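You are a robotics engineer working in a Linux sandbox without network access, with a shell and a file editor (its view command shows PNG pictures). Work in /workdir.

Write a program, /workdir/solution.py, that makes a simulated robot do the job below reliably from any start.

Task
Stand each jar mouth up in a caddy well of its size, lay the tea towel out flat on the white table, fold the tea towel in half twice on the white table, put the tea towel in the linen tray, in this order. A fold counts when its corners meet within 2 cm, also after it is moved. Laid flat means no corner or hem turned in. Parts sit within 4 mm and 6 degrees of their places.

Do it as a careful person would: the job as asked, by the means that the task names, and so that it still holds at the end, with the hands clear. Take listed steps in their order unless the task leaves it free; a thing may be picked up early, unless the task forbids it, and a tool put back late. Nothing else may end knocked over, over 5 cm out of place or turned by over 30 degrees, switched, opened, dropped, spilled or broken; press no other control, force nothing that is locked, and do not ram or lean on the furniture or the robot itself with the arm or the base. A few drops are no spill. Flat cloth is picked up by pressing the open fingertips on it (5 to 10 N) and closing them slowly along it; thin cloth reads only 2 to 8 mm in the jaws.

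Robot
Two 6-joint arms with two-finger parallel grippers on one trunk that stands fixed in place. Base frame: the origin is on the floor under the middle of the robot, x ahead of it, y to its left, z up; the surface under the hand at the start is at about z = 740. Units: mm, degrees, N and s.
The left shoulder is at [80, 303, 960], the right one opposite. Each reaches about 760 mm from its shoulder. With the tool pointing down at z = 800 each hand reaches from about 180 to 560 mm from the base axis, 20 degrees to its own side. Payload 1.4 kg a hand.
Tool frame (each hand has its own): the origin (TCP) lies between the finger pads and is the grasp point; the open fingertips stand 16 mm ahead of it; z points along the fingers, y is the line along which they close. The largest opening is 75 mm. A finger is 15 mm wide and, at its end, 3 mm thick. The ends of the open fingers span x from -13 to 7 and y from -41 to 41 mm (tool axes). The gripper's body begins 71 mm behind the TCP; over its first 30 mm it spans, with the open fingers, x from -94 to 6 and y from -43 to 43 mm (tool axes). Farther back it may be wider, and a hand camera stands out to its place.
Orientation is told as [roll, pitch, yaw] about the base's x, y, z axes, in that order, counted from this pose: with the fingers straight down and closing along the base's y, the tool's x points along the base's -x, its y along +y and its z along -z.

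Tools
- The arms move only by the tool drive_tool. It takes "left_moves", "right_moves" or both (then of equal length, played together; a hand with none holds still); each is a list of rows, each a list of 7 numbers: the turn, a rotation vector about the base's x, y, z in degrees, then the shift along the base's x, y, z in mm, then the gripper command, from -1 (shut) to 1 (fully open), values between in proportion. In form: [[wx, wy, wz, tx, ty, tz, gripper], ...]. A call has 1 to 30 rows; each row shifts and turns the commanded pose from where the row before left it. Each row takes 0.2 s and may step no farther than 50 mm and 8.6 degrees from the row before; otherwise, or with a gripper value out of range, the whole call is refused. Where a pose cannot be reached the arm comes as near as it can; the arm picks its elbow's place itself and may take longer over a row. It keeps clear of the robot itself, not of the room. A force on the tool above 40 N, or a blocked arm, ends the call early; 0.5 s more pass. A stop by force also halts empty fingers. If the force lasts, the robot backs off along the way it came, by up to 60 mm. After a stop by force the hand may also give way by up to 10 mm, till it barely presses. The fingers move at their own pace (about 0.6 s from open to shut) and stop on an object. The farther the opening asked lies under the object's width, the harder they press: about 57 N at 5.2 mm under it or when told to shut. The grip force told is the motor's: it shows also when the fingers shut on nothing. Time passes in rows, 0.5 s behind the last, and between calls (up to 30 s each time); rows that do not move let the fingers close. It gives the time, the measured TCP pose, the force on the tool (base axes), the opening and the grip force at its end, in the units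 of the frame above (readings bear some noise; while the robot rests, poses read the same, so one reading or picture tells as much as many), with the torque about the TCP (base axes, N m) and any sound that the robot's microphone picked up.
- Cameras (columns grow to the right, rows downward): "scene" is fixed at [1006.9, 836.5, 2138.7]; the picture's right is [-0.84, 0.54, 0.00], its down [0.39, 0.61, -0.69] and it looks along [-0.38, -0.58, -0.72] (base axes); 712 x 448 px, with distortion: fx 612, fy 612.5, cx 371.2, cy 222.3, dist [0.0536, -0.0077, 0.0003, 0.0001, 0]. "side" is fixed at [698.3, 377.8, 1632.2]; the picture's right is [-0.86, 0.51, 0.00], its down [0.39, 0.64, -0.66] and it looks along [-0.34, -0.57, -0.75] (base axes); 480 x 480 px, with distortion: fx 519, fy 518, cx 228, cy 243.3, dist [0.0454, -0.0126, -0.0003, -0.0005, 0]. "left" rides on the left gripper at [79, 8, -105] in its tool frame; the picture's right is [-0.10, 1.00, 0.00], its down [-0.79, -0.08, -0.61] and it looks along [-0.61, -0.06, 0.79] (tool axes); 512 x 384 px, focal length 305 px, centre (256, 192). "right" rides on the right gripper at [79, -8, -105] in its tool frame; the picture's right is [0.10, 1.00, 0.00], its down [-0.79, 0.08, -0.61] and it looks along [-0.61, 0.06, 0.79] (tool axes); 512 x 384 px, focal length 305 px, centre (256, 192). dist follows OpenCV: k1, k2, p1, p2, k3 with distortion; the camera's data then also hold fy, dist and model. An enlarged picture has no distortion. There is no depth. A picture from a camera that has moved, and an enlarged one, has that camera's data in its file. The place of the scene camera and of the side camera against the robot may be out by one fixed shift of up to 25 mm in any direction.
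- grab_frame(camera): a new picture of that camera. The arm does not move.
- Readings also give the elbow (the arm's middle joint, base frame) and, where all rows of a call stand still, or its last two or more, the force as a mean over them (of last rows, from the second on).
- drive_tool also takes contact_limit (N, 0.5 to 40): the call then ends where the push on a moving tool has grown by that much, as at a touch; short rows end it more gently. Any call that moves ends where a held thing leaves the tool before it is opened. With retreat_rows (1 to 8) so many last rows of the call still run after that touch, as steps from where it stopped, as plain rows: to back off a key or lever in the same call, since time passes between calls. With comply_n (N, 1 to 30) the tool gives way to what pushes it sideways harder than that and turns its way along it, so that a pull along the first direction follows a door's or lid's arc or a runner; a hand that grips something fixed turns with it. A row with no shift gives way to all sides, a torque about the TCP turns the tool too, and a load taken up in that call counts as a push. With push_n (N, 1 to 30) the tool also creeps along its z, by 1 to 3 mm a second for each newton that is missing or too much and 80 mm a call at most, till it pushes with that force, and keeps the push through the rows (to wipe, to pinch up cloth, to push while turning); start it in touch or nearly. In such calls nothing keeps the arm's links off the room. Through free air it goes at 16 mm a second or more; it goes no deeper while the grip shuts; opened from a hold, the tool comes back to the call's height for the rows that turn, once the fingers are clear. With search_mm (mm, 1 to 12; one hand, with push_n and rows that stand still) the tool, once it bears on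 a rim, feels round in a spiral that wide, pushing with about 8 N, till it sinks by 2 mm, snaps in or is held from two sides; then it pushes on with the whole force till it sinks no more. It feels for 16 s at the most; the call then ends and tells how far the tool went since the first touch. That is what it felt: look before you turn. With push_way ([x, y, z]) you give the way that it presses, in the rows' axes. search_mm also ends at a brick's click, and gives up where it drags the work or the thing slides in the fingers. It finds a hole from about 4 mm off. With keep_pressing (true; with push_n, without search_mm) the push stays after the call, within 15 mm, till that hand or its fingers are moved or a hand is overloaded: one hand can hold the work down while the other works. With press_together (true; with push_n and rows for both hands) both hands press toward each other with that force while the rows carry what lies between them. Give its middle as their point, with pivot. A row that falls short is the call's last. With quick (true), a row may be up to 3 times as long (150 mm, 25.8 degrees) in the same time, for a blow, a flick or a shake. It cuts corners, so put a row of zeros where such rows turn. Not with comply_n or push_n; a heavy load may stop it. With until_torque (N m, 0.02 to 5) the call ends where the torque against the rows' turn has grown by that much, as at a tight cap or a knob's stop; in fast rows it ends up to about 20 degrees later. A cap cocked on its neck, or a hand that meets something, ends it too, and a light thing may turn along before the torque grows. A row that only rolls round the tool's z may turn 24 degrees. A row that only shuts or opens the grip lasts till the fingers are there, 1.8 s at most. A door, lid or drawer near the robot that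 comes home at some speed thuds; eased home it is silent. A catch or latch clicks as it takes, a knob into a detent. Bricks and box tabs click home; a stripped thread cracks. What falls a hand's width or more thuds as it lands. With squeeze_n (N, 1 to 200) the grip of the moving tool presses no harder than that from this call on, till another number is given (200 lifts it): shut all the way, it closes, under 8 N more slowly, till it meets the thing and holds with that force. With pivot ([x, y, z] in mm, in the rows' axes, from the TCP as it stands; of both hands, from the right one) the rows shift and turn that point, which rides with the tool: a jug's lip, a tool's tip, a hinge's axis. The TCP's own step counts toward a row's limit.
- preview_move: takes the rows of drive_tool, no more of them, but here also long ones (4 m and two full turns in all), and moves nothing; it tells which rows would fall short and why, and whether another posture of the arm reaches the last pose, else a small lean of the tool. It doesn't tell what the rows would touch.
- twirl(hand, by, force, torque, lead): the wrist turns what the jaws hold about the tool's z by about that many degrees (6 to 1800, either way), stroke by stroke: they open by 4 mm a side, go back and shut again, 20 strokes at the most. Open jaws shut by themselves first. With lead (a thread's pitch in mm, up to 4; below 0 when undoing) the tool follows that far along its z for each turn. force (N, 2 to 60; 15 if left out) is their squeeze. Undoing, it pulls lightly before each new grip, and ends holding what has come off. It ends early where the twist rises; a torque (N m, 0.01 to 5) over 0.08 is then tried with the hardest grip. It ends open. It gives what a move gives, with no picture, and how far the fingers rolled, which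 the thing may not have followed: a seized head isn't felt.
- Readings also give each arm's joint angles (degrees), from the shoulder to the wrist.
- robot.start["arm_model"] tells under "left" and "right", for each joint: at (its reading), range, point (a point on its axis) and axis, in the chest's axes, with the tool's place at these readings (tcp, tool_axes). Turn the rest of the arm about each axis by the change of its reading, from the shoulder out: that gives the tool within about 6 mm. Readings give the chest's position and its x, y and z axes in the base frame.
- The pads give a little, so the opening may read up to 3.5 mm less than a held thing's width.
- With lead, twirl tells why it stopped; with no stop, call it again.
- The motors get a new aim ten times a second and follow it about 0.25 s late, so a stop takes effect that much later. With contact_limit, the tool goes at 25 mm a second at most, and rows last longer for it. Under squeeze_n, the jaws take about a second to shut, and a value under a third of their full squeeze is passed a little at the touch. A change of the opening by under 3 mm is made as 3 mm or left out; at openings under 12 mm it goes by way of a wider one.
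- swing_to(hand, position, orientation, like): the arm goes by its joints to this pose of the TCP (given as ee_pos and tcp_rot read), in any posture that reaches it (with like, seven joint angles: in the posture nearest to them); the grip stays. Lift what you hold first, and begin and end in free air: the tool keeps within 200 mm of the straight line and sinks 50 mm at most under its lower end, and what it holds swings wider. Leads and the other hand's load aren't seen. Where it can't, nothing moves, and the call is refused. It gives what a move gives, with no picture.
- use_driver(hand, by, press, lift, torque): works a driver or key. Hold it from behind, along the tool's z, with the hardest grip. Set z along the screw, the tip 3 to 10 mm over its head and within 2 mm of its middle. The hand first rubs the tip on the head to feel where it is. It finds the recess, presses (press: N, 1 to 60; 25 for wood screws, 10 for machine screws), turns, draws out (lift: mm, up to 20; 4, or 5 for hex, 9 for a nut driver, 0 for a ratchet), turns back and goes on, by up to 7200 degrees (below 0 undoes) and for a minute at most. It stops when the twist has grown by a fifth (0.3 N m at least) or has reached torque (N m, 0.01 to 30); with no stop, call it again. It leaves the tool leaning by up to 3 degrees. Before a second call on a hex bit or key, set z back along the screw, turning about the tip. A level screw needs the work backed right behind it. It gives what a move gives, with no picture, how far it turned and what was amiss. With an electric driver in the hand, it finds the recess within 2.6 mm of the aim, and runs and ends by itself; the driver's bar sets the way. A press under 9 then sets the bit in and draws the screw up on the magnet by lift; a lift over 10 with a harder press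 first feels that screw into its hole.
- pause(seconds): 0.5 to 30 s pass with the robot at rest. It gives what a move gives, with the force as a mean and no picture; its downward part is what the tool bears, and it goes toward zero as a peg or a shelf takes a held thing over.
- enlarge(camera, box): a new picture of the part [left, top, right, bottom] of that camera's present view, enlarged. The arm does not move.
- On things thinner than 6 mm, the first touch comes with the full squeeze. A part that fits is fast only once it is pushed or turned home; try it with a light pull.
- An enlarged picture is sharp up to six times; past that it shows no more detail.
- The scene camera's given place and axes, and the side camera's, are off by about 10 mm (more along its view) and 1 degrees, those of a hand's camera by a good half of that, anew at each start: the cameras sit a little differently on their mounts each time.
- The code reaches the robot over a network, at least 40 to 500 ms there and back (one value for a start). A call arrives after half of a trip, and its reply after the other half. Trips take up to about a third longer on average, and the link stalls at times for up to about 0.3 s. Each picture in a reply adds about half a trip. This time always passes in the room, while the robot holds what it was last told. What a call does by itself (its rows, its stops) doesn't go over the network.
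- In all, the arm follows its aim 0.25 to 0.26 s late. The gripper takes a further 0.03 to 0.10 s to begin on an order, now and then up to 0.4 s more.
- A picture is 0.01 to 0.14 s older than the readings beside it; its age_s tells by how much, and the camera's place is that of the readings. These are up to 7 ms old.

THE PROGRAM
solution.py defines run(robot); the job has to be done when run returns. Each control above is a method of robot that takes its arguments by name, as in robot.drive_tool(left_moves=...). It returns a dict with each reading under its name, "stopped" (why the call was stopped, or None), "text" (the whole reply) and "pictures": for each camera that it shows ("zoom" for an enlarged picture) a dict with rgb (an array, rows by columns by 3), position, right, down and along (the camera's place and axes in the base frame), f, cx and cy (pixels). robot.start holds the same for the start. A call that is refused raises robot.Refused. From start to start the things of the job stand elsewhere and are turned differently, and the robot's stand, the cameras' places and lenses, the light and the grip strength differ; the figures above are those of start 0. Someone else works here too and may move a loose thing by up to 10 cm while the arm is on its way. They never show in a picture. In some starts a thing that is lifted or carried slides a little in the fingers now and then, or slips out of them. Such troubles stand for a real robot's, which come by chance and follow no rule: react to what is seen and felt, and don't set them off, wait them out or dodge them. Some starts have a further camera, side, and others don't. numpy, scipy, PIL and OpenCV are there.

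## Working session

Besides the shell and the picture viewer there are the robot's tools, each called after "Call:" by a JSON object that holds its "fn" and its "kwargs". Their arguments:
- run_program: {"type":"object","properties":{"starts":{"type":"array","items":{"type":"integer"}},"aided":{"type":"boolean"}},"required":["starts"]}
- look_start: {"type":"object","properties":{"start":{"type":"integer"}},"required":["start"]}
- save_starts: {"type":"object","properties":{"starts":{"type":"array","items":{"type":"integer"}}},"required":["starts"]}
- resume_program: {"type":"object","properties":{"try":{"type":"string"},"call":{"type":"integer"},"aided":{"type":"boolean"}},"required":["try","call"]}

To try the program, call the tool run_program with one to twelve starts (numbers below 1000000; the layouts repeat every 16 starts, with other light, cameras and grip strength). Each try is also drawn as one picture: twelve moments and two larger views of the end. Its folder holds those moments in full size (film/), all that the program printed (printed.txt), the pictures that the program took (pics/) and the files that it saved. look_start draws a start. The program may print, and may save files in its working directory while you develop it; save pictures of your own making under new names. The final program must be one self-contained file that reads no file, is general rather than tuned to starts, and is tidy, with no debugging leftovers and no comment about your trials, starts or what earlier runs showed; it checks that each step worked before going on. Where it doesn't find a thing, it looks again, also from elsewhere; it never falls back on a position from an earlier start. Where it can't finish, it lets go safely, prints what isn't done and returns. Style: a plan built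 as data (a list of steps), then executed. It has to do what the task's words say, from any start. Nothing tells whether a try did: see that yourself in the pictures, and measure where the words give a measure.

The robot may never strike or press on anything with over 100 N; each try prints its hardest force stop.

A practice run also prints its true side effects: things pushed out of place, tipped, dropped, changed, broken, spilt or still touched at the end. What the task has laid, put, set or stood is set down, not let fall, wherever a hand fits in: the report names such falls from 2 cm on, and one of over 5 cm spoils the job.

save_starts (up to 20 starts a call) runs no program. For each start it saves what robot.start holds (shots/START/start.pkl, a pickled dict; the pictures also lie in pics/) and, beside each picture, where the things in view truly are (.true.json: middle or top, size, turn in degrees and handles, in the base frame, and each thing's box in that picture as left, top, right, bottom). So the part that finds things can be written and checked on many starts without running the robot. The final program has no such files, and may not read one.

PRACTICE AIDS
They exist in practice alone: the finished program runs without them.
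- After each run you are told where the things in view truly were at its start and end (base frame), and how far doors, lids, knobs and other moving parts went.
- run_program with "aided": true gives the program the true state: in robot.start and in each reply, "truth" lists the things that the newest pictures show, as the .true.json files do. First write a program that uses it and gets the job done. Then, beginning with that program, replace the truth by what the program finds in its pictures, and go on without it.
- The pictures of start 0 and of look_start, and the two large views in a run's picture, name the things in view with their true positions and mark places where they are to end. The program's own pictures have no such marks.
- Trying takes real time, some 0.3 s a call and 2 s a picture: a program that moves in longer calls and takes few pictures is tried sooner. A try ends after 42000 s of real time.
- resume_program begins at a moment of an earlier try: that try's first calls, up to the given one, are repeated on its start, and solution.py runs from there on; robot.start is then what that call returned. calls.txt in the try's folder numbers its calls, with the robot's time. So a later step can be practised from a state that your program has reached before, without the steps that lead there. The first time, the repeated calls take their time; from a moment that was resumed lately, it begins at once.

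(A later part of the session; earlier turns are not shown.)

```bash
cd /workdir; ls; ls runs | tail -5; wc -l src/*; cat dev/kit6.py; cat dev/x_r.py
```

```text
build.py
dev
pics
runs
shots
solution.py
src
start0
view
094_start89
094_start90
094_start91
095_start86
096_start86
   111 src/00_head.py
   196 src/10_arm.py
   144 src/20_rig.py
   144 src/30_view.py
   250 src/35_calib.py
   162 src/40_find.py
   145 src/42_jars_see.py
    99 src/43_close.py
    85 src/45_room.py
   160 src/50_station.py
   178 src/55_survey.py
   119 src/60_jar_plan.py
   252 src/62_jar_move.py
   350 src/70_towel_see.py
   438 src/72_towel_haul.py
   494 src/74_towel_steps.py
    41 src/80_plan.py
  3368 total
class Ruck(Haul):
    def run(self,towel):
        force=self.pulls[self.arms[0]].kind.force
        self.hover(self.arms); self.press(self.arms,force); a=[arm.tip for arm in self.arms]
        self.rig.follow({arm:path[SUBSTEPS:-2*SUBSTEPS] for arm,path in self.paths.items()},speed=0.2,press=force,rest=2,sliding=True)
        b=[arm.tip for arm in self.arms]; say('tips',np.round(a).tolist(),np.round(b).tolist(),'span %.0f -> %.0f'%(norm(a[0]-a[1]),norm(b[0]-b[1])))
        self.report('held'); self.rise(); self.report('free')
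def ruck_options(st,centre,along,spans,force=3):
    kind=replace(RESTING_TOUCH,opening=4,force=force,within=4,firmness=0.3)
    for arms in itertools.permutations(st.arms):
        pulls=[Pull(a,kind,at_height(centre+np.outer(s*np.linspace(*spans,4)/2,along),TABLE_Z+2),np.full(4,bearing(s*along)),10*UP) for a,s in zip(arms,(1,-1))]
        yield Option(10*(along[1]*arms[0].side<0),pulls,Ruck)
def low_view(st,point,way,label,low=12,high=38,arms=None):
    """camera sits on the side `way` of the point"""
    best=[]
    for arm in arms or st.arms:
        q=st.random.uniform(JOINT_LOW,JOINT_HIGH,(60000,6)); q[:,0]=bearing(point-arm.base)+st.random.uniform(-1,1,len(q)); q=q[arm.slack(q)>0]
        eyes,axes=arm.camera(q); s=unit(eyes-point); el=np.arcsin(s[:,2])/DEG
        ok=(el>low)&(el<high)&(unit(at_height(s,0.))@way>0.75)&(norm(eyes-point)<520); q,eyes,axes,s,el=q[ok],eyes[ok],axes[ok],s[ok],el[ok]
        if not len(q): continue
        ok=st.cameras[arm.name].clear_of_fingers(surroundings(point,35),(eyes,axes),5).all(1); q,s,el=q[ok],s[ok],el[ok]
        if not len(q): continue
        ok=st.clearance(arm,q)>25
        best+=[(e-40*unit(at_height(x,0.))@way,k,arm,j) for k,(e,x,j) in enumerate(zip(el[ok],s[ok],q[ok]))]
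    for c,k,arm,j in sorted(best,key=lambda t:t[:2])[:5]:
        try: st.travel(arm,j,rest=2)
        except Trouble: continue
        film(st,surroundings(point,75,40),[arm.name],label,cols=4); return
    say('no low view')
def pairs(st,axes,origin):
    c=(towel_truth(st,SPY)-origin)@axes.T; return ' | '.join('%4d %4d %2d'%tuple(p) for p in c.round())
def experiment(robot):
    st=take_over(robot,'/workdir/runs/094_start86/t262.pk'); st.look(st.fixed[0])
    c=towel_truth(st,SPY); along=unit(at_height(c[2]+c[3]-c[0]-c[1],0.)); inward=left_of(along)*np.sign(left_of(along)@(st.lite.middle-c.mean(0)))
    edge=at_height(c.mean(0),TABLE_Z); axes=np.array([along,inward,UP]); say('start',pairs(st,axes,edge))
    def ruck(depth,spans,look=True):
        h=best_haul(st,list(ruck_options(st,edge+depth*inward,along,spans))); say('RUCK',depth,spans,h and show_haul(h))
        if not h: return
        h.report=lambda l:say(l,pairs(st,axes,edge))
        st.park(h.arms[1]); h.run(None)
        if look:
            st.park(); film(st,surroundings(edge+95*inward,170),['scene'],'%d %s'%(depth,spans),cols=4); low_view(st,edge+15*UP,-inward,'mouth')
    ruck(85,(135,80)); ruck(85,(90,150),False)
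    ruck(35,(135,80)); ruck(35,(90,150),False)
    ruck(70,(170,95))
```

Call:
{"fn": "resume_program", "kwargs": {"try": "094_start86", "call": 262, "aided": true}}

```text
start 86: the program ran to its end; ended at 818 s after 58 calls; force stops 0; side effects: none; picture: runs/097_start86/film.png
truly, at the start (base frame, mm): jar caddy middle [455.0, 346.0, 757.0], turned 117.0 degrees; small washed jar middle [626.0, 186.0, 773.0], turned -54.0 degrees; small washed jar middle [253.0, 321.0, 773.0], turned -150.0 degrees; large washed jar middle [604.0, 61.0, 787.0], turned -59.0 degrees; large washed jar middle [440.0, 172.0, 787.0], turned -38.0 degrees; tea towel middle [485.0, -101.0, 760.0], its own corners [[476.0, -88.0, 741.0], [487.0, -232.0, 765.0], [465.0, -139.0, 780.0], [490.0, 55.0, 741.0]], 24% lying open; white table top [492.0, -85.0, 740.0], turned 90.0 degrees; tray top [392.0, -405.0, 744.0], turned -90.0 degrees; linen tray middle [392.0, -405.0, 752.0], turned -90.0 degrees
truly, at the end (base frame, mm): jar caddy middle [452.0, 342.0, 757.0], turned 116.0 degrees; small washed jar middle [550.0, 391.0, 783.0], turned -15.0 degrees; small washed jar middle [496.0, 363.0, 783.0], turned 93.0 degrees; large washed jar middle [430.0, 332.0, 797.0], turned -38.0 degrees; large washed jar middle [361.0, 299.0, 797.0], turned -3.0 degrees; tea towel middle [468.0, -1.0, 744.0], its own corners [[374.0, -131.0, 746.0], [367.0, -120.0, 741.0], [381.0, 143.0, 742.0], [372.0, 131.0, 742.0]], 44% lying open; white table top [492.0, -85.0, 740.0], turned 90.0 degrees; tray top [392.0, -405.0, 744.0], turned -90.0 degrees; linen tray middle [392.0, -405.0, 752.0], turned -90.0 degrees
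```

```bash
cd /workdir; cat runs/097_start86/out.txt | tail -50; ls runs/097_start86
```

```text
[3 618s r3 c0] start -163    4  7 | -151   -4  1 |  162    5  2 |  152   -5  2
[3 618s r4 c2] RUCK 85 (135, 80) Ruck ? c2.6 gap26 turn0 l [461  71]>[462  43] r [466 -63]>[465 -36]
[10 648s r69 c2] tips [[458.0, 72.0, 741.0], [464.0, -63.0, 741.0]] [[461.0, 52.0, 741.0], [466.0, -40.0, 742.0]] span 135 -> 92
[10 648s r69 c2] held -137    5  7 | -125   -3  1 |  143    5  2 |  132   -4  1
[11 651s r76 c2] free -138    4  7 | -125   -3  1 |  143    4  2 |  133   -4  2
[16 666s r89 c3] RUCK 85 (90, 150) Ruck ? c6.7 gap35 turn0 l [462  48]>[461  78] r [465 -41]>[467 -71]
[23 696s r152 c3] tips [[460.0, 50.0, 740.0], [467.0, -41.0, 744.0]] [[460.0, 74.0, 740.0], [465.0, -62.0, 745.0]] span 92 -> 136
[23 696s r152 c3] held -156    2  6 | -143   -6  1 |  166    6  2 |  156   -3  2
[24 698s r159 c3] free -156    2  6 | -143   -6  1 |  167    6  2 |  157   -3  2
[24 698s r160 c4] RUCK 35 (135, 80) Ruck ? c2.6 gap34 turn0 l [411  69]>[412  41] r [416 -65]>[415 -38]
[31 725s r221 c4] tips [[410.0, 71.0, 740.0], [416.0, -65.0, 742.0]] [[410.0, 52.0, 741.0], [413.0, -40.0, 744.0]] span 136 -> 92
[31 725s r221 c4] held -123  -13  8 | -111  -18  1 |  151   -1  2 |  138   -8  2
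[32 728s r227 c4] free -124  -13  7 | -112  -18  1 |  151   -1  2 |  139   -9  2
[37 742s r240 c6] RUCK 35 (90, 150) Ruck ? c5.3 gap33 turn0 l [412  46]>[411  76] r [415 -43]>[417 -72]
[43 770s r290 c6] tips [[412.0, 49.0, 741.0], [419.0, -42.0, 743.0]] [[412.0, 72.0, 742.0], [414.0, -67.0, 742.0]] span 91 -> 139
[43 770s r290 c6] held -150   -9  7 | -138  -16  1 |  174   12  1 |  163    3  2
[44 772s r296 c6] free -150   -9  6 | -138  -16  1 |  174   12  1 |  163    3  2
[44 772s r297 c7] RUCK 70 (170, 95) Ruck ? c1.9 gap39 turn0 l [446  88]>[447  50] r [452 -81]>[451 -44]
[52 800s r362 c7] tips [[446.0, 88.0, 741.0], [453.0, -83.0, 741.0]] [[446.0, 64.0, 741.0], [454.0, -49.0, 743.0]] span 171 -> 113
[52 800s r362 c7] held -123    1  4 | -111   -7  1 |  147    5  2 |  137   -3  1
[53 802s r370 c7] free -123   -4  6 | -112  -11  1 |  150    4  2 |  139   -5  2
[58 817s r382 c8] END maxrss 146
calls.txt
film
film.png
film1.png
log.pk
out.txt
pics
printed.txt
solution.py
```

View /workdir/runs/097_start86/film1.png

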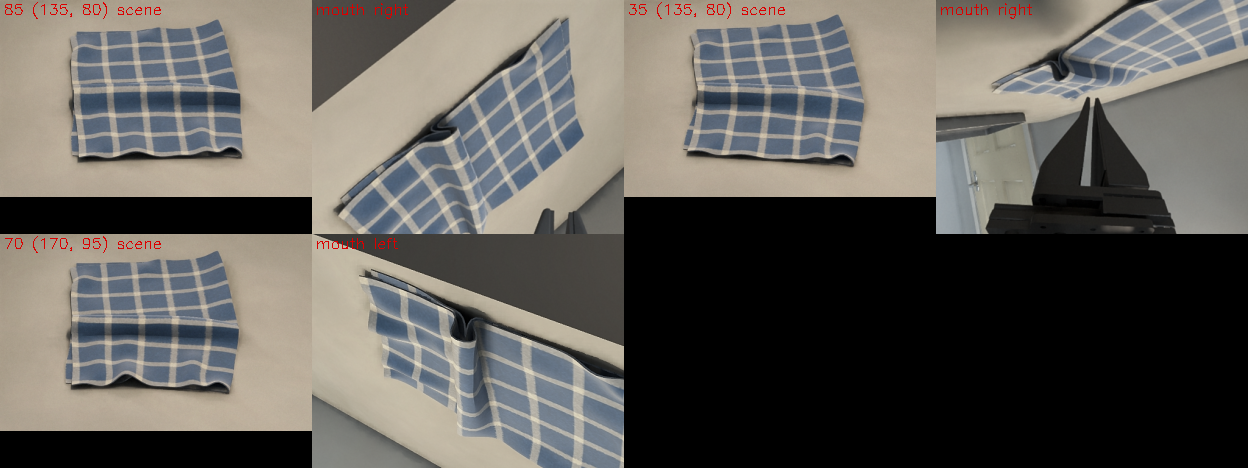

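```bash
cd /workdir; ls runs/097_start86/pics | head -40; cat src/74_towel_steps.py
```

```text
307_zoom.json
307_zoom.png
310_scene.json
310_scene.png
322_zoom.json
322_zoom.png
324_zoom.json
324_zoom.png
345_zoom.json
345_zoom.png
347_right.json
347_right.png
367_zoom.json
367_zoom.png
370_zoom.json
370_zoom.png
# -------------------------------------------------------------- spreading, folding and putting away

GRIP_INWARD, SLIDE_LAG = 13.0, 7 * DEG
CREASE_ROLL, DRAG_COSTS, SPAN_COSTS = 14.0, {70: 0, 30: 10}, {433: 0, 330: 14}
TRUE_CORNER, ALIGNED, NOTCHED, STAIR = 7.5, 9.5, 20.0, 16.0
HOOK_ABOVE = np.array([25, 21, 18, 16, 15, 15, 14, 10, 7, 5, 5])
HOOK_AHEAD = np.array([13, 13, 10, 8, 8, 8, 8, 10, 14, 18, 18])
HOOK_TILT = np.array([0, 2, 16, 26, 26, 26, 26, 26, 20, 14, 12]) * DEG
HOOK_ROLL = np.array([0, 0, 18, 45, 65, 65, 65, 67, 73, 82, 85]) * DEG


def reach_cost(room, arm, points):
    """Roughly how awkward it is for a hand to work at some points."""
    radius = norm((points - arm.base)[..., :2])
    free = [room.free_space(at_height(points, z)) - needed for z, needed in ((TABLE_Z + 50, 25), (TRUNK_BOTTOM + 25, 35))]
    return 3 * np.exp(-np.min([*free, (625 - radius) / 3, (radius - 190) / 2], axis=0).clip(min=-200) / 15)


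def working_cost(room, arms, points):
    """Roughly how awkward it is for one or two hands to work at their points at the same time."""
    cost = sum(reach_cost(room, arm, spots) for arm, spots in zip(arms, points))
    if len(arms) == 2:
        forearms = ([(spots + share * (arm.base - spots))[..., :2] for share in (0, 0.22, 0.45)]
                    for arm, spots in zip(arms, points))
        cost += 3 * np.exp((140 - np.min([norm(a - b) for a, b in itertools.product(*forearms)], axis=0)) / 35)
        line, middle = points[0] - points[1], (points[0] + points[1]) / 2
        best_line = np.pi / 2 - 0.7 * bearing(middle)
        cost += (wrap(bearing(line) - best_line, np.pi) * 600 / (norm(line) + 1)) ** 2
    return cost


def hook_cost(arm, point, inward):
    """How awkward it is for a hand to lie on its side at a point, with its fingers pointing `inward`."""
    spoke = (point - arm.base)[..., :2]
    beyond = np.minimum(abs(norm(spoke) - 455) - 160, 200)
    return (wrap(arm.side * (bearing(spoke) - bearing(inward)) - 66 * DEG) / (12 * DEG)) ** 2 + 4 * np.exp(beyond / 25)


def far_cost(arm, point, line, reach):
    """How awkward it is to pinch along a line beyond `reach`, where the hand has to lean, which it can only across that line."""
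    spoke = at_height(point - arm.base, 0.0)
    return 3 * np.exp(np.minimum(norm(spoke) - reach - 100 * norm(np.cross(unit(spoke), unit(line))), 200) / 25)


def crowding_cost(gaps):
    """How awkward it is for the towel to lie with such gaps between its outline and all else."""
    return 3 * np.exp((12.0 - gaps.min(axis=-1).astype(float)) / 15)


def best_places(room, outline, facing, cost_of, count=5):
    """Poses (cost, middle, axes) for a shape on the table: clear of all else, and little turned.

    The outline is given in the shape's own axes, which now have the heading `facing`. `cost_of`
    is handed a function that places such points in all poses, and gives the further cost of each.
    """
    middles, axes = table_points(room.table, 20), turn_about(2, np.arange(0, 360, 10) * DEG)
    middles = middles[room.open_table(middles) > 70]

    def placed(points):
        return middles[:, None, None] + at_height(points, 0.0) @ np.swapaxes(axes, 1, 2)

    grid = Grid(room.table.middle, 800, 5)
    gaps = sample(np.float32(room.open_table(at_height(grid.points, TABLE_Z))), grid.to_cells(placed(outline)), -300)
    costs = crowding_cost(gaps) + 1.5 * wrap(bearing(axes[..., 0]) - facing) ** 2 + cost_of(placed)
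    for _ in range(count if len(middles) else 0):
        spot, turn = np.unravel_index(costs.argmin(), costs.shape)
        yield costs[spot, turn], middles[spot], axes[turn]
        costs[np.outer(norm(middles - middles[spot]) < 50, axes[:, :, 0] @ axes[turn, :, 0] > 0.9)] = np.inf


def laying_track(start, end, way, hang, kind):
    """Lifts cloth that hangs this far clear of the table, halts there, then trails it down taut along `way`."""
    heights = [hang + 20, hang - 6, *kind.drop + (hang - kind.drop) * np.array([0.78, 0.45, 0.04, 0])]
    descent = end - np.outer([1, 0.94, 0.6, 0.32, 0.1, 0], (hang + kind.drag) * way) + np.outer(heights, UP)
    rise = np.array([[0, 0], [0.02, 0.12], [0.22, 0.45], [0.58, 0.8], [1, 1]])
    return np.vstack([start + (descent[0] - start) * rise[:, [0, 0, 1]], descent])


def round_shoulder(arm, track):
    """The track with its rise bent round an arm's shoulder, and the angle by which the arm swivels."""
    ends, track = at_height(track[[0, TOP]] - arm.base, 0.0), track.copy()
    swivels, radii = (np.interp([0.28, 0.62], (0, 1), values) for values in (bearing(ends), norm(ends)))
    track[2:TOP] = at_height(arm.base + heading(swivels) * np.maximum(radii, 390)[:, None], track[2:TOP, 2] + 30)
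    return track, np.diff(bearing(ends))[0]


def laying_pulls(arms, kind, grips, outwards, along, track, way, span=None):
    """The pulls that take a held line along a track and turn it across `way`, and a cost for crossed arms and wide turns."""
    track, swivel = round_shoulder(arms[0], track) if len(arms) == 1 else (track, 0.0)
    places, turn = (grips - grips.mean(axis=0)) @ along, swivel + wrap(bearing(left_of(way)) - bearing(along) - swivel)
    parted = places * span / np.ptp(places) if span else places
    turns, is_past_top = np.interp(np.arange(len(track)), [1, TOP], [0, turn]), np.arange(len(track)) > TOP
    line = heading(bearing(along) + turns)
    pulls = [Pull(arm, kind, track + line * np.where(is_past_top, late, early)[:, None], bearing(outward) + turns,
                  (12 if span else 28) * way + 6 * np.sign(late) * line[-1] + 11 * UP)
             for arm, outward, early, late in zip(arms, outwards, places, parted)]
    twisting = np.exp((abs(turn) - 100 * DEG) / (5 * DEG)) * (len(arms) == 2)
    return pulls, np.exp(5 * (line @ unit(arms[0].base - arms[-1].base)).max()) + twisting


def lays(station, grips, outwards, along, size, kind, span=None, hook=None):
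    """Ways to pinch the towel at some points, lift it and lay it on the table with the held line leading.

    The cloth comes to lie left of that line, which runs `along`, and is expected to have this size,
    along the line and across it. With a `span`, two hands pull it taut and part by that much at most.
    `hook` is the number of the hand that lies on its side, if one does.
    """
    room, front, options = station.room, size[1] / 2, []
    hang = np.hypot(size[1], size[0] / 2 * (len(grips) == 1)) - (18 if kind is MIDDLE_PINCH else GRIP_INWARD)
    outline = rectangle_outline((front + kind.drag / 2, size[0] / 2), 0, 40, None, 0).points - [0.2 * kind.drag, 0, 0]

    def cost_of(arms, placed):
        sides = np.linspace(-0.5, 0.5, len(arms)) * (span or np.ptp(grips @ along))
        stops = [placed([(x, y) for x in (front, -front, front - hang - kind.drag)]) for y in sides]
        cost, ends = working_cost(room, arms, stops).sum(axis=-1), placed([(front - 15, 0), (15 - front, 0)])
        if hook is not None:
            cost += hook_cost(arms[hook], stops[hook], stops[1 - hook] - stops[hook]).mean(axis=-1)
        elif kind is not MIDDLE_PINCH and (size[0] > size[1] or len(arms) == 1):
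            cost += working_cost(room, station.arms, [ends, ends[..., ::-1, :]]).min(axis=-1)
        return cost

    for arms in itertools.permutations(station.arms, len(grips)):
        if hook is not None and arms[hook].side * (grips[hook] - grips[1 - hook])[1] < 0:
            continue
        for placing, middle, axes in best_places(room, outline, bearing(along) - np.pi / 2, partial(cost_of, arms)):
            way = axes[:, 0]
            track = laying_track(grips.mean(axis=0), middle + (front - 18) * way, way, hang, kind)
            pulls, crossing = laying_pulls(arms, kind, grips, outwards, along, track, way, span)
            options.append(Option(working_cost(room, arms, grips) + placing + crossing, pulls))
    return options


def corner_grip(towel, corners, end, along, inward, depth):
    """Where and towards which side to pinch the end from which a hem runs `along`, and the true corner there, if any."""
    for corner in corners:
        hems = corner.hems[np.argsort(corner.hems @ -along)]
        if norm(corner.corner - end) < 30 and hems[0] @ along > 0.85:
            return at_height(corner.corner + [depth, GRIP_INWARD] @ hems, TABLE_Z), -hems[0], replace(corner, half=48)
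    x, y = np.array([along, inward]) @ (towel.points - end).T
    across = y[(abs(x - depth) < 8) & (y > -25)].min(initial=25) + GRIP_INWARD
    return end + across * inward + along * (x[(abs(y - across) < 6) & (x > -25)].min(initial=25) + depth), -along, None


def hem_spreads(station, towel, corners, hem, kind):
    """Ways to hang the towel from the ends of a straight stretch of its outline, and to lay it down.

    Unless it shows which side of the towel that is, there is room for either.
    """
    along = unit(hem.end - hem.start)
    grips, outwards, marks = zip(*(corner_grip(towel, corners, end, way * along, left_of(along), kind.depth)
                                   for end, way in ((hem.start, 1), (hem.end, -1))))
    is_long = norm(hem.end - hem.start) > TOWEL_WIDTH + 15
    is_short = not is_long and ((towel.outline - hem.start) @ left_of(along)).max() > TOWEL_WIDTH + 35
    size = np.where([is_short, is_long], TOWEL_WIDTH, TOWEL_LENGTH)
    options = lays(station, np.array(grips), outwards, unit(grips[1] - grips[0]), size, kind, size[0] - 2 * kind.depth + 30)
    for option in options:
        for pull, mark in zip(option.pulls, marks):
            pull.mark = mark
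    return options


def tip_spreads(station, towel, tips):
    """Ways to stretch the towel between two of its tips or, by one tip, to bring it within reach of both hands."""
    kind, outwards = replace(TOP_LAYER_PINCH, strictness=0.5), np.array([towel.outward(tip, 70) for tip in tips])
    grips = tips - kind.depth * outwards
    if len(tips) == 1:
        return lays(station, grips, outwards, left_of(outwards[0]), (TOWEL_WIDTH / 2, TOWEL_LENGTH), kind)
    return [Option(option.cost + penalty, option.pulls, Spreading) for order in ([0, 1], [1, 0]) for span, penalty in SPAN_COSTS.items()
            for option in lays(station, grips[order], outwards[order], unit(grips[order[1]] - grips[order[0]]),
                               (span + 5, TOWEL_WIDTH), kind, span)]


def spreads(station, towel, kind, true_corners, shunned, wanted):
    """Lists of ways to open the towel, the most promising first. They take it at the `wanted` points and not at the `shunned` ones."""
    def count(points, ends):
        return sum((norm(points - end) < 75).sum() for end in ends)

    def cost(hem):
        ends = hem.start, hem.end
        return hem.flaw / 8 - 25 * hem.alignment + 8 * min(count(shunned, [end]) for end in ends) - 12 * count(wanted, ends)

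    hems = [hem for hem in towel.hems() if hem.alignment > 0.3 and 160 < norm(hem.end - hem.start) < 1.05 * TOWEL_LENGTH]
    yield [Option(option.cost + cost(hem) + penalty, option.pulls, Spreading) for hem in hems for drag, penalty in DRAG_COSTS.items()
           for option in hem_spreads(station, towel, true_corners, hem, replace(kind, drag=drag))]
    pairs = sorted(itertools.combinations(towel.tips(), 2), key=lambda pair: -norm(pair[0] - pair[1]))
    for tips in [pair for pair in pairs if not all(count(shunned, [tip]) for tip in pair)][:3] + [[tip] for tip in towel.tips()]:
        yield tip_spreads(station, towel, np.array(tips))


def middle_lines(corners):
    """The shorter middle line of an oblong, either way round: its ends, its direction and the size of the half."""
    sides = side_lengths(corners)
    for side in np.argsort(sides)[:2]:
        first, second, third, fourth = np.roll(corners, -side, axis=0)
        ends = np.array([first + fourth, second + third]) / 2
        yield ends, unit(ends[1] - ends[0]), (sides[side], sides[side - 1] / 2)


def halvings(station, oblong):
    """Ways to halve the flat towel: lifted by its middle line and pulled taut, it hangs and lies down folded.

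    The upper half is left short by a stair, so that the lower corners show and it can be nudged onto them.
    """
    options = []
    for ends, along, size in middle_lines(oblong.corners):
        inwards, across = np.array([along, -along]), left_of(along)
        for option in lays(station, ends + 18 * inwards + STAIR / 2 * across, [across] * 2, along, size, MIDDLE_PINCH, size[0] - 14):
            for pull, end, inward in zip(option.pulls, ends, inwards):
                pull.mark = Patch(at_height(end - 5 * CHECK * across, CLOTH_Z), np.array([across, inward]), oblong.pale, (5 * CHECK, 26))
            options.append(option)
    return options


def hook_pull(pull, pinch):
    """A pull made over for a hook. The crease forms ahead of it, and the other hand has cloth gathered in its jaws."""
    line = unit(at_height(pull.track - pinch.track, 0.0))
    ahead = left_of(line) * np.sign(left_of(line[-1]) @ pull.sweep)
    track = pull.track + np.outer(HOOK_ABOVE, UP) + HOOK_AHEAD[:, None] * ahead
    track[:2, 2] = TABLE_Z + np.array([27, 35])
    sense = np.sign(left_of(line[-1]) @ ahead[-1])
    return Pull(pull.arm, HOOK, track, np.unwrap(bearing(line)), 45 * line[-1] + 14 * UP, tilt=HOOK_TILT, roll=-sense * HOOK_ROLL)


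def hooking_pulls(hook, helper):
    """The pulls that bring a hook to the start of its own, under the edge that the helper lifts beside it."""
    along, inward = hook.mark.hems
    axes, middle = np.array([along, inward, UP]), (hook.track[0] - hook.mark.corner) @ along
    plough = [*[(5, -100, 45)] * 2, (-25, -72, 3), (-25, 10, 3), (-15, 6, 2), (0, 0, 0), (0, 0, 0)]
    peel = [(0, 52, 0), (0, 48, 12), *[(2, 30, 55)] * 3, (0, 30, 45), (-3, 36, DOUBLE_EDGE_PINCH.drop)]
    beside, outward = at_height(hook.mark.corner, TABLE_Z) + (middle - 75) * along, np.full(len(peel), bearing(-inward))
    return [Pull(hook.arm, HOOK, hook.track[0] + plough @ axes, outward, 0 * UP, flips=hook.flips),
            Pull(helper, DOUBLE_EDGE_PINCH, beside + peel @ axes, outward, 12 * UP, replace(hook.mark, spot=(middle - 75, 26)))]


def doublings(station, oblong):
    """Ways to fold the halved towel again by its middle line, laying it away from the robot with the hook's camera behind."""
    ends, along, size = max(middle_lines(oblong.corners), key=lambda line: -left_of(line[1])[0])
    order, near, options, hooking = np.argsort(ends @ oblong.creases[0]), left_of(along), [], None
    edge, inward = ends[order[0]], unit(ends[order[1]] - ends[order[0]])
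    mark = Patch(at_height(edge + 4 * CHECK * near, CLOTH_Z + 3), np.array([-near, inward]), oblong.pale, (4 * CHECK, 26))
    grips = ends + np.outer(np.array([28, 42])[order] * [1, -1], along) + CREASE_ROLL * near
    for drag, penalty in ((CREASE_PINCH.drag, 0), (70, 8)):
        for option in lays(station, grips, [near] * 2, along, size, replace(CREASE_PINCH, drag=drag), size[0] - 48, order[0]):
            pinch = replace(option.pulls[order[1]], mark=replace(mark, spot=(4 * CHECK, 140)))
            hook = replace(hook_pull(option.pulls[order[0]], pinch), mark=mark, flips=(np.pi * (near @ left_of(inward) < 0),))
            hooking = hooking or Hooking(station, *hooking_pulls(hook, pinch.arm))
            if hooking.cost > 1e3:
                return []
            options.append(Option(option.cost + penalty, [hook, pinch, hooking], Doubling))
    return options


def nudges(station, ledge, layers):
    """Ways to draw the uppermost of some layers out over a ledge."""
    top, pin, opening = ledge.top, min(ledge.width - 5, 26), min(NUDGE.parting + 1.3 * ledge.width, NUDGE.opening)
    spot = top.corner + [opening / 2 + 1.5 - pin, ledge.place] @ top.hems - layers * LAYER / 2 * UP
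    pull = partial(Pull, kind=replace(NUDGE, opening=opening, cant=layers * LAYER / 2 / opening), track=np.array([spot] * 2), sweep=10 * UP,
                   outward=np.full(2, bearing(-top.hems[0])), mark=replace(top, spot=(45, 45), half=42))
    return [Option(reach_cost(station.room, arm, spot), [pull(arm)], Nudge) for arm in station.arms]


def towings(station, oblong):
    """Ways to tow the folded towel over a long side of the tray and into it, by the middle of its second crease."""
    tray, front = station.room.tray, oblong.creases[-1]
    edge = at_height(oblong.middle + oblong.half[0] * front, station.room.floor(oblong.middle))
    way = tray.axes[:, 1] * np.sign(tray.axes[:, 1] @ (tray.middle - oblong.middle + 100 * front))
    start, end = edge - 44 * front, at_height(tray.middle, TRAY_FLOOR) + (oblong.half[0] - 22) * way
    curve = CubicHermiteSpline([0, 1], [start, end], norm(end - start) * np.array([front, way]))
    shares = [0, 0, 0.07, 0.15, 0.3, 0.47, 0.64, 0.79, 0.91, 1]
    track = curve(shares) + np.outer([19, 19, 24, 38, 47, 47, 46, 40, 30, SCOOP.drop], UP)
    track[:2] += np.outer([49, SCOOP.depth], front)
    headings, tilts = np.unwrap(bearing(curve(shares, 1))), np.array([0, 0, 0, 0, -3, -8, -14, -20, -26, -30]) * DEG
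    return [Option(reach_cost(station.room, arm, track).max(), [Pull(arm, SCOOP, track, headings, 8 * way + 14 * UP, tilt=tilts)], Towing)
            for arm in station.arms if np.ptp(headings) < 50 * DEG]


def halving_cost(station, placed):
    """How awkward it is to halve the flat towel."""
    spots = [placed([(x, 0)]) for x in (TOWEL_WIDTH / 2 - 20, 20 - TOWEL_WIDTH / 2)]
    return 2 * np.min([working_cost(station.room, arms, spots).sum(axis=-1) for arms in itertools.permutations(station.arms)], axis=0)


def towing_cost(station, placed):
    """How crooked the way into the tray is for the folded towel."""
    tray, middle, edge = station.room.tray, placed([(0, 0)])[..., 0, :], placed([(TOWEL_WIDTH / 4, 0)])[..., 0, :]
    onward = bearing(tray.middle - edge)
    return 25 * (wrap(onward - bearing(edge - middle)) ** 2 + wrap(onward - bearing(tray.axes[:, 1]), np.pi) ** 2)


def doubling_cost(offset, station, placed):
    """How awkward it is to fold the halved towel, whose upper layer lies off by `offset` along its own y.

    The fold shifts that layer towards the robot at the far corner, so it had best lie off the other way.
    """
    costs = []
    for hook, helper in itertools.permutations(station.arms):
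        spots = [(-70, 0), (55, 0), (55, 100), (-45, 80), (-110, 30), (-200, 50), (-200, -40), (-290, 50), (-290, -40)]
        edge, crease, beside, peel, entry, *hand = np.moveaxis(placed(spots * np.array([1, -hook.side])), -2, 0)
        inward, room_for_hand = crease - edge, station.room.free_space(at_height(hand, TABLE_Z + 75)).min(axis=0)
        costs.append(sum(hook_cost(hook, point, inward) / 2 for point in (edge, entry))
                     + far_cost(helper, crease, beside - crease, 545) + far_cost(helper, peel, inward, 510)
                     + sum(reach_cost(station.room, helper, point) for point in (crease, peel)) + 3 * np.exp((30 - room_for_hand) / 20))
    return np.min(costs, axis=0) + 1.2 * (abs(offset) + np.diff(placed([(0, offset), (0, 0)]), axis=-2)[..., 0, 0])


def resting_pulls(station, oblong, middles, turns):
    """Pulls that move the towel along with some middles and turns.

    One hand does it for four layers, which turn less than it does. A single layer is kept taut by its diagonal.
    """
    facing, half = bearing(oblong.axes[:, 0]), oblong.half - 25
    if len(oblong.creases) == 2:
        yield from ([Pull(arm, WIDE_TOUCH, middles, facing + np.pi / 2 + 1.15 * turns, 10 * UP)] for arm in station.arms)
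        return
    for angle in np.arange(0, 360, 15) * DEG if len(oblong.creases) else bearing(square([-1, 1]) * half).ravel():
        radius, headings = (half / (abs(heading(angle)[:2]) + 1e-6)).min(), facing + angle + turns
        spokes = heading(headings) * (radius + (5 + 4 * len(oblong.creases)) * np.sign(np.arange(len(turns))))[:, None]
        yield [Pull(arm, RESTING_TOUCH, track, (headings + headings.mean() + np.pi) / 2, 10 * UP)
               for arm, track in zip(station.arms, [middles + spokes, middles - spokes])]


def better_places(station, oblong, ways, cost_of, gain):
    """Up to two poses (cost, middle, axes) in which the towel lies better for one of the `ways`, by `gain` at least."""
    def haul_cost(moved):
        haul = best_haul(station, sorted(ways(station, moved))[:8], enough=2)
        return haul.cost / 2 if haul else np.inf

    def placed(points):
        return oblong.middle + at_height(points, 0.0) @ oblong.axes.T

    outline, places, present = rectangle_outline(oblong.half, 0, 40, None, 0).points, [], haul_cost(oblong)
    limit = cost_of(station, placed) + min(crowding_cost(station.room.open_table(placed(outline))), 10) + present - gain
    for cost, *pose in best_places(station.room, outline, bearing(oblong.axes[:, 0]), partial(cost_of, station), 30):
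        if cost + min(present, 10) > limit or len(places) == 2:
            break
        cost += haul_cost(oblong.moved(*pose))
        places += [(cost, *pose)] * int(cost < limit)
    return places


def slides(station, oblong, places, part):
    """Ways to slide and turn the towel to one of some places, or a part of the way there."""
    room, options, shares = station.room, [], np.linspace(0, 1, 6)
    middle, facing, outline = oblong.middle, bearing(oblong.axes[:, 0]), rectangle_outline(oblong.half, 0, 40, None, 0).points
    for placing, goal, goal_axes in places:
        turn = np.clip(part * wrap(bearing(goal_axes[:, 0]) - facing), -95 * DEG, 95 * DEG)
        turns, middles = shares * (turn + np.clip(turn, -SLIDE_LAG, SLIDE_LAG)), middle + np.outer(part * shares, goal - middle)
        swept = middles[:, None] + outline @ np.swapaxes(turn_about(2, facing + turns), 1, 2)
        placing += 3 * np.exp(-room.open_table(swept).min() / 10)
        for pulls in resting_pulls(station, oblong, middles, turns):
            arms, tracks = [pull.arm for pull in pulls], [pull.track for pull in pulls]
            crossing = np.exp(-5 * unit(tracks[0] - tracks[-1])[:, 1].min())
            options.append(Option(placing + crossing + working_cost(room, arms, tracks).max(), pulls, Slide))
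    return sorted(options)[:40]


@dataclass
class Shape:
    """The creases of an oblong, its least and greatest short and long sides, and how ragged it may be."""
    creases: int
    least: tuple
    most: tuple
    raggedness: float

    def fits(self, towel, slack=0):
        return ((towel.sides + slack > self.least) & (towel.sides - slack < self.most)).all() and towel.raggedness - slack < self.raggedness


FLAT = Shape(0, (296, 374), (325, 404), 17)
HALVED = Shape(1, (175, 295), (205, 328), 20)
QUARTERED = Shape(2, (125, 165), (177, 215), 24)


class TowelWork:
    """The steps with the towel. After each haul it is looked at anew; its `ways` are kept as an Oblong wants them."""

    def __init__(self, station):
        self.station, self.held, self.ways = station, np.zeros((0, 3)), np.zeros((1, 3))
        self.allowed_flaw, self.offset = TRUE_CORNER, 0.0

    @cached_property
    def towel(self):
        return see_towel(self.station, self.station.room.towel)

    @property
    def oblong(self):
        return Oblong(self.towel.corners, self.ways)

    def corners(self):
        """The corners that lie flat on the table, and the places of those that do not; none unless the towel is nearly open."""
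        found = single_corners(self.station, self.towel) if FLAT.fits(self.towel, slack=12) else []
        return ([corner for corner, flaw in found if flaw < self.allowed_flaw],
                np.reshape([corner.corner for corner, flaw in found if flaw >= self.allowed_flaw], (-1, 3)))

    def lies_flat(self):
        if not FLAT.fits(self.towel) or len(self.corners()[0]) < 4:
            return False
        self.ways = unit(sum(corner.pale for corner in self.corners()[0]))[None]
        return True

    def is_folded(self, shape, slack=0):
        return len(self.ways) == shape.creases + 1 and shape.fits(self.towel, slack)

    def haul(self, choices):
        """Carries out the best haul from the first list of ways that has a feasible one; returns it if it goes through."""
        station, towel = self.station, self.towel
        haul = next(filter(None, (best_haul(station, options) for options in choices)), None)
        del self.towel
        if not haul:
            raise Trouble("the tea towel is out of reach")
        repeats = min((norm(self.held - pull.track[0]) < 75).sum() for pull in haul.pulls.values())
        self.held, station.room.towel = np.zeros((0, 3)), table_points(station.room.table)[:, :2]
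        try:
            haul.run(towel)
        except Trouble:
            station.let_go()
            return None
        tracks = [pull.track[min(TOP + 2, len(pull.track) - 2):] for pull in haul.pulls.values()]
        self.held = at_height([track[-1] for track in tracks] * (repeats + 1), TABLE_Z)
        self.ways = self.ways @ turn_about(2, -haul.turn)
        laid = surroundings(np.linspace(tracks[0], tracks[-1], 6), 70)[:, :2]
        station.room.towel = towel.footprint if isinstance(haul, Nudge) else laid
        return haul

    def haul_in_place(self, ways, cost_of, patience):
        """Carries out one of the `ways`, or else a slide, if the towel lies awkwardly for them."""
        station, oblong = self.station, self.oblong
        self.ways, slide = oblong.ways, partial(slides, station, oblong, better_places(station, oblong, ways, cost_of, 3.0 * 1.8 ** patience))
        return self.haul(choice() for choice in (partial(slide, 1), partial(slide, 0.5), partial(ways, station, oblong)))

    def fold(self, ways, cost_of, patience):
        haul = self.haul_in_place(ways, cost_of, patience)
        if haul and not isinstance(haul, Slide):
            self.ways = np.vstack([self.ways, haul.lay])
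        return haul

    def align(self, shape):
        """Nudges the top layer of the folded towel till it covers those under it, as long as that helps."""
        station, totals = self.station, []
        while self.is_folded(shape, slack=18):
            corners = [see_corner(station, patch) for patch in self.oblong.loose_corners(station.room.floor(self.oblong.middle))]
            ledges = [ledge for corner in corners for ledge in corner.ledges()]
            widest = max(ledges, key=lambda ledge: ledge.width)
            totals.append(sum(ledge.width for ledge in ledges))
            options = nudges(station, widest, 2 ** shape.creases)
            if max(corner.notch for corner in corners) > NOTCHED:
                break
            if widest.width > ALIGNED and totals[-1] < min(totals[:-2], default=np.inf) - 3 and best_haul(station, options):
                self.haul([options])
            elif self.is_folded(shape) and widest.width < 18:
                self.offset = np.clip(sum(ledge.width * ledge.top.hems[0] for ledge in ledges) @ self.oblong.axes[:, 1], -12, 12)
                return
            else:
                break
        raise Trouble("the corners of the folded tea towel do not meet")

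    def spread(self):
        """A towel that lies in a heap with a straight outline is taken by its top layer every other time."""
        is_peeling = False
        for _ in range(12):
            if self.lies_flat():
                return
            true_corners, flawed = self.corners()
            self.allowed_flaw += 0.5 * FLAT.fits(self.towel)
            is_peeling = not is_peeling and self.towel.area < 0.62 * TOWEL_AREA and self.towel.raggedness < 30
            self.haul(spreads(self.station, self.towel, TOP_LAYER_PINCH if is_peeling else CORNER_PINCH, true_corners, self.held, flawed))
        if not self.lies_flat():
            raise Trouble("the tea towel does not come to lie flat")

    def halve(self):
        for attempt in range(5):
            if self.lies_flat():
                self.fold(halvings, halving_cost, attempt)
        self.align(HALVED)

    def quarter(self):
        for attempt in range(6):
            if self.is_folded(HALVED, slack=18) and not self.fold(doublings, partial(doubling_cost, self.offset), attempt):
                self.align(HALVED)
        self.align(QUARTERED)

    def stow(self):
        station, room = self.station, self.station.room
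        for attempt in range(9):
            locate_tray(station, station.overlook(station.arms, room.tray.middle + square_steps(240, 60)))
            if not self.is_folded(QUARTERED, slack=18):
                raise Trouble("the folds have come apart")
            if room.tray.outside(self.towel.outline).max() < 0:
                self.align(QUARTERED)
                return
            self.haul_in_place(towings, towing_cost, attempt)
        raise Trouble("the tea towel does not lie within the tray")
```

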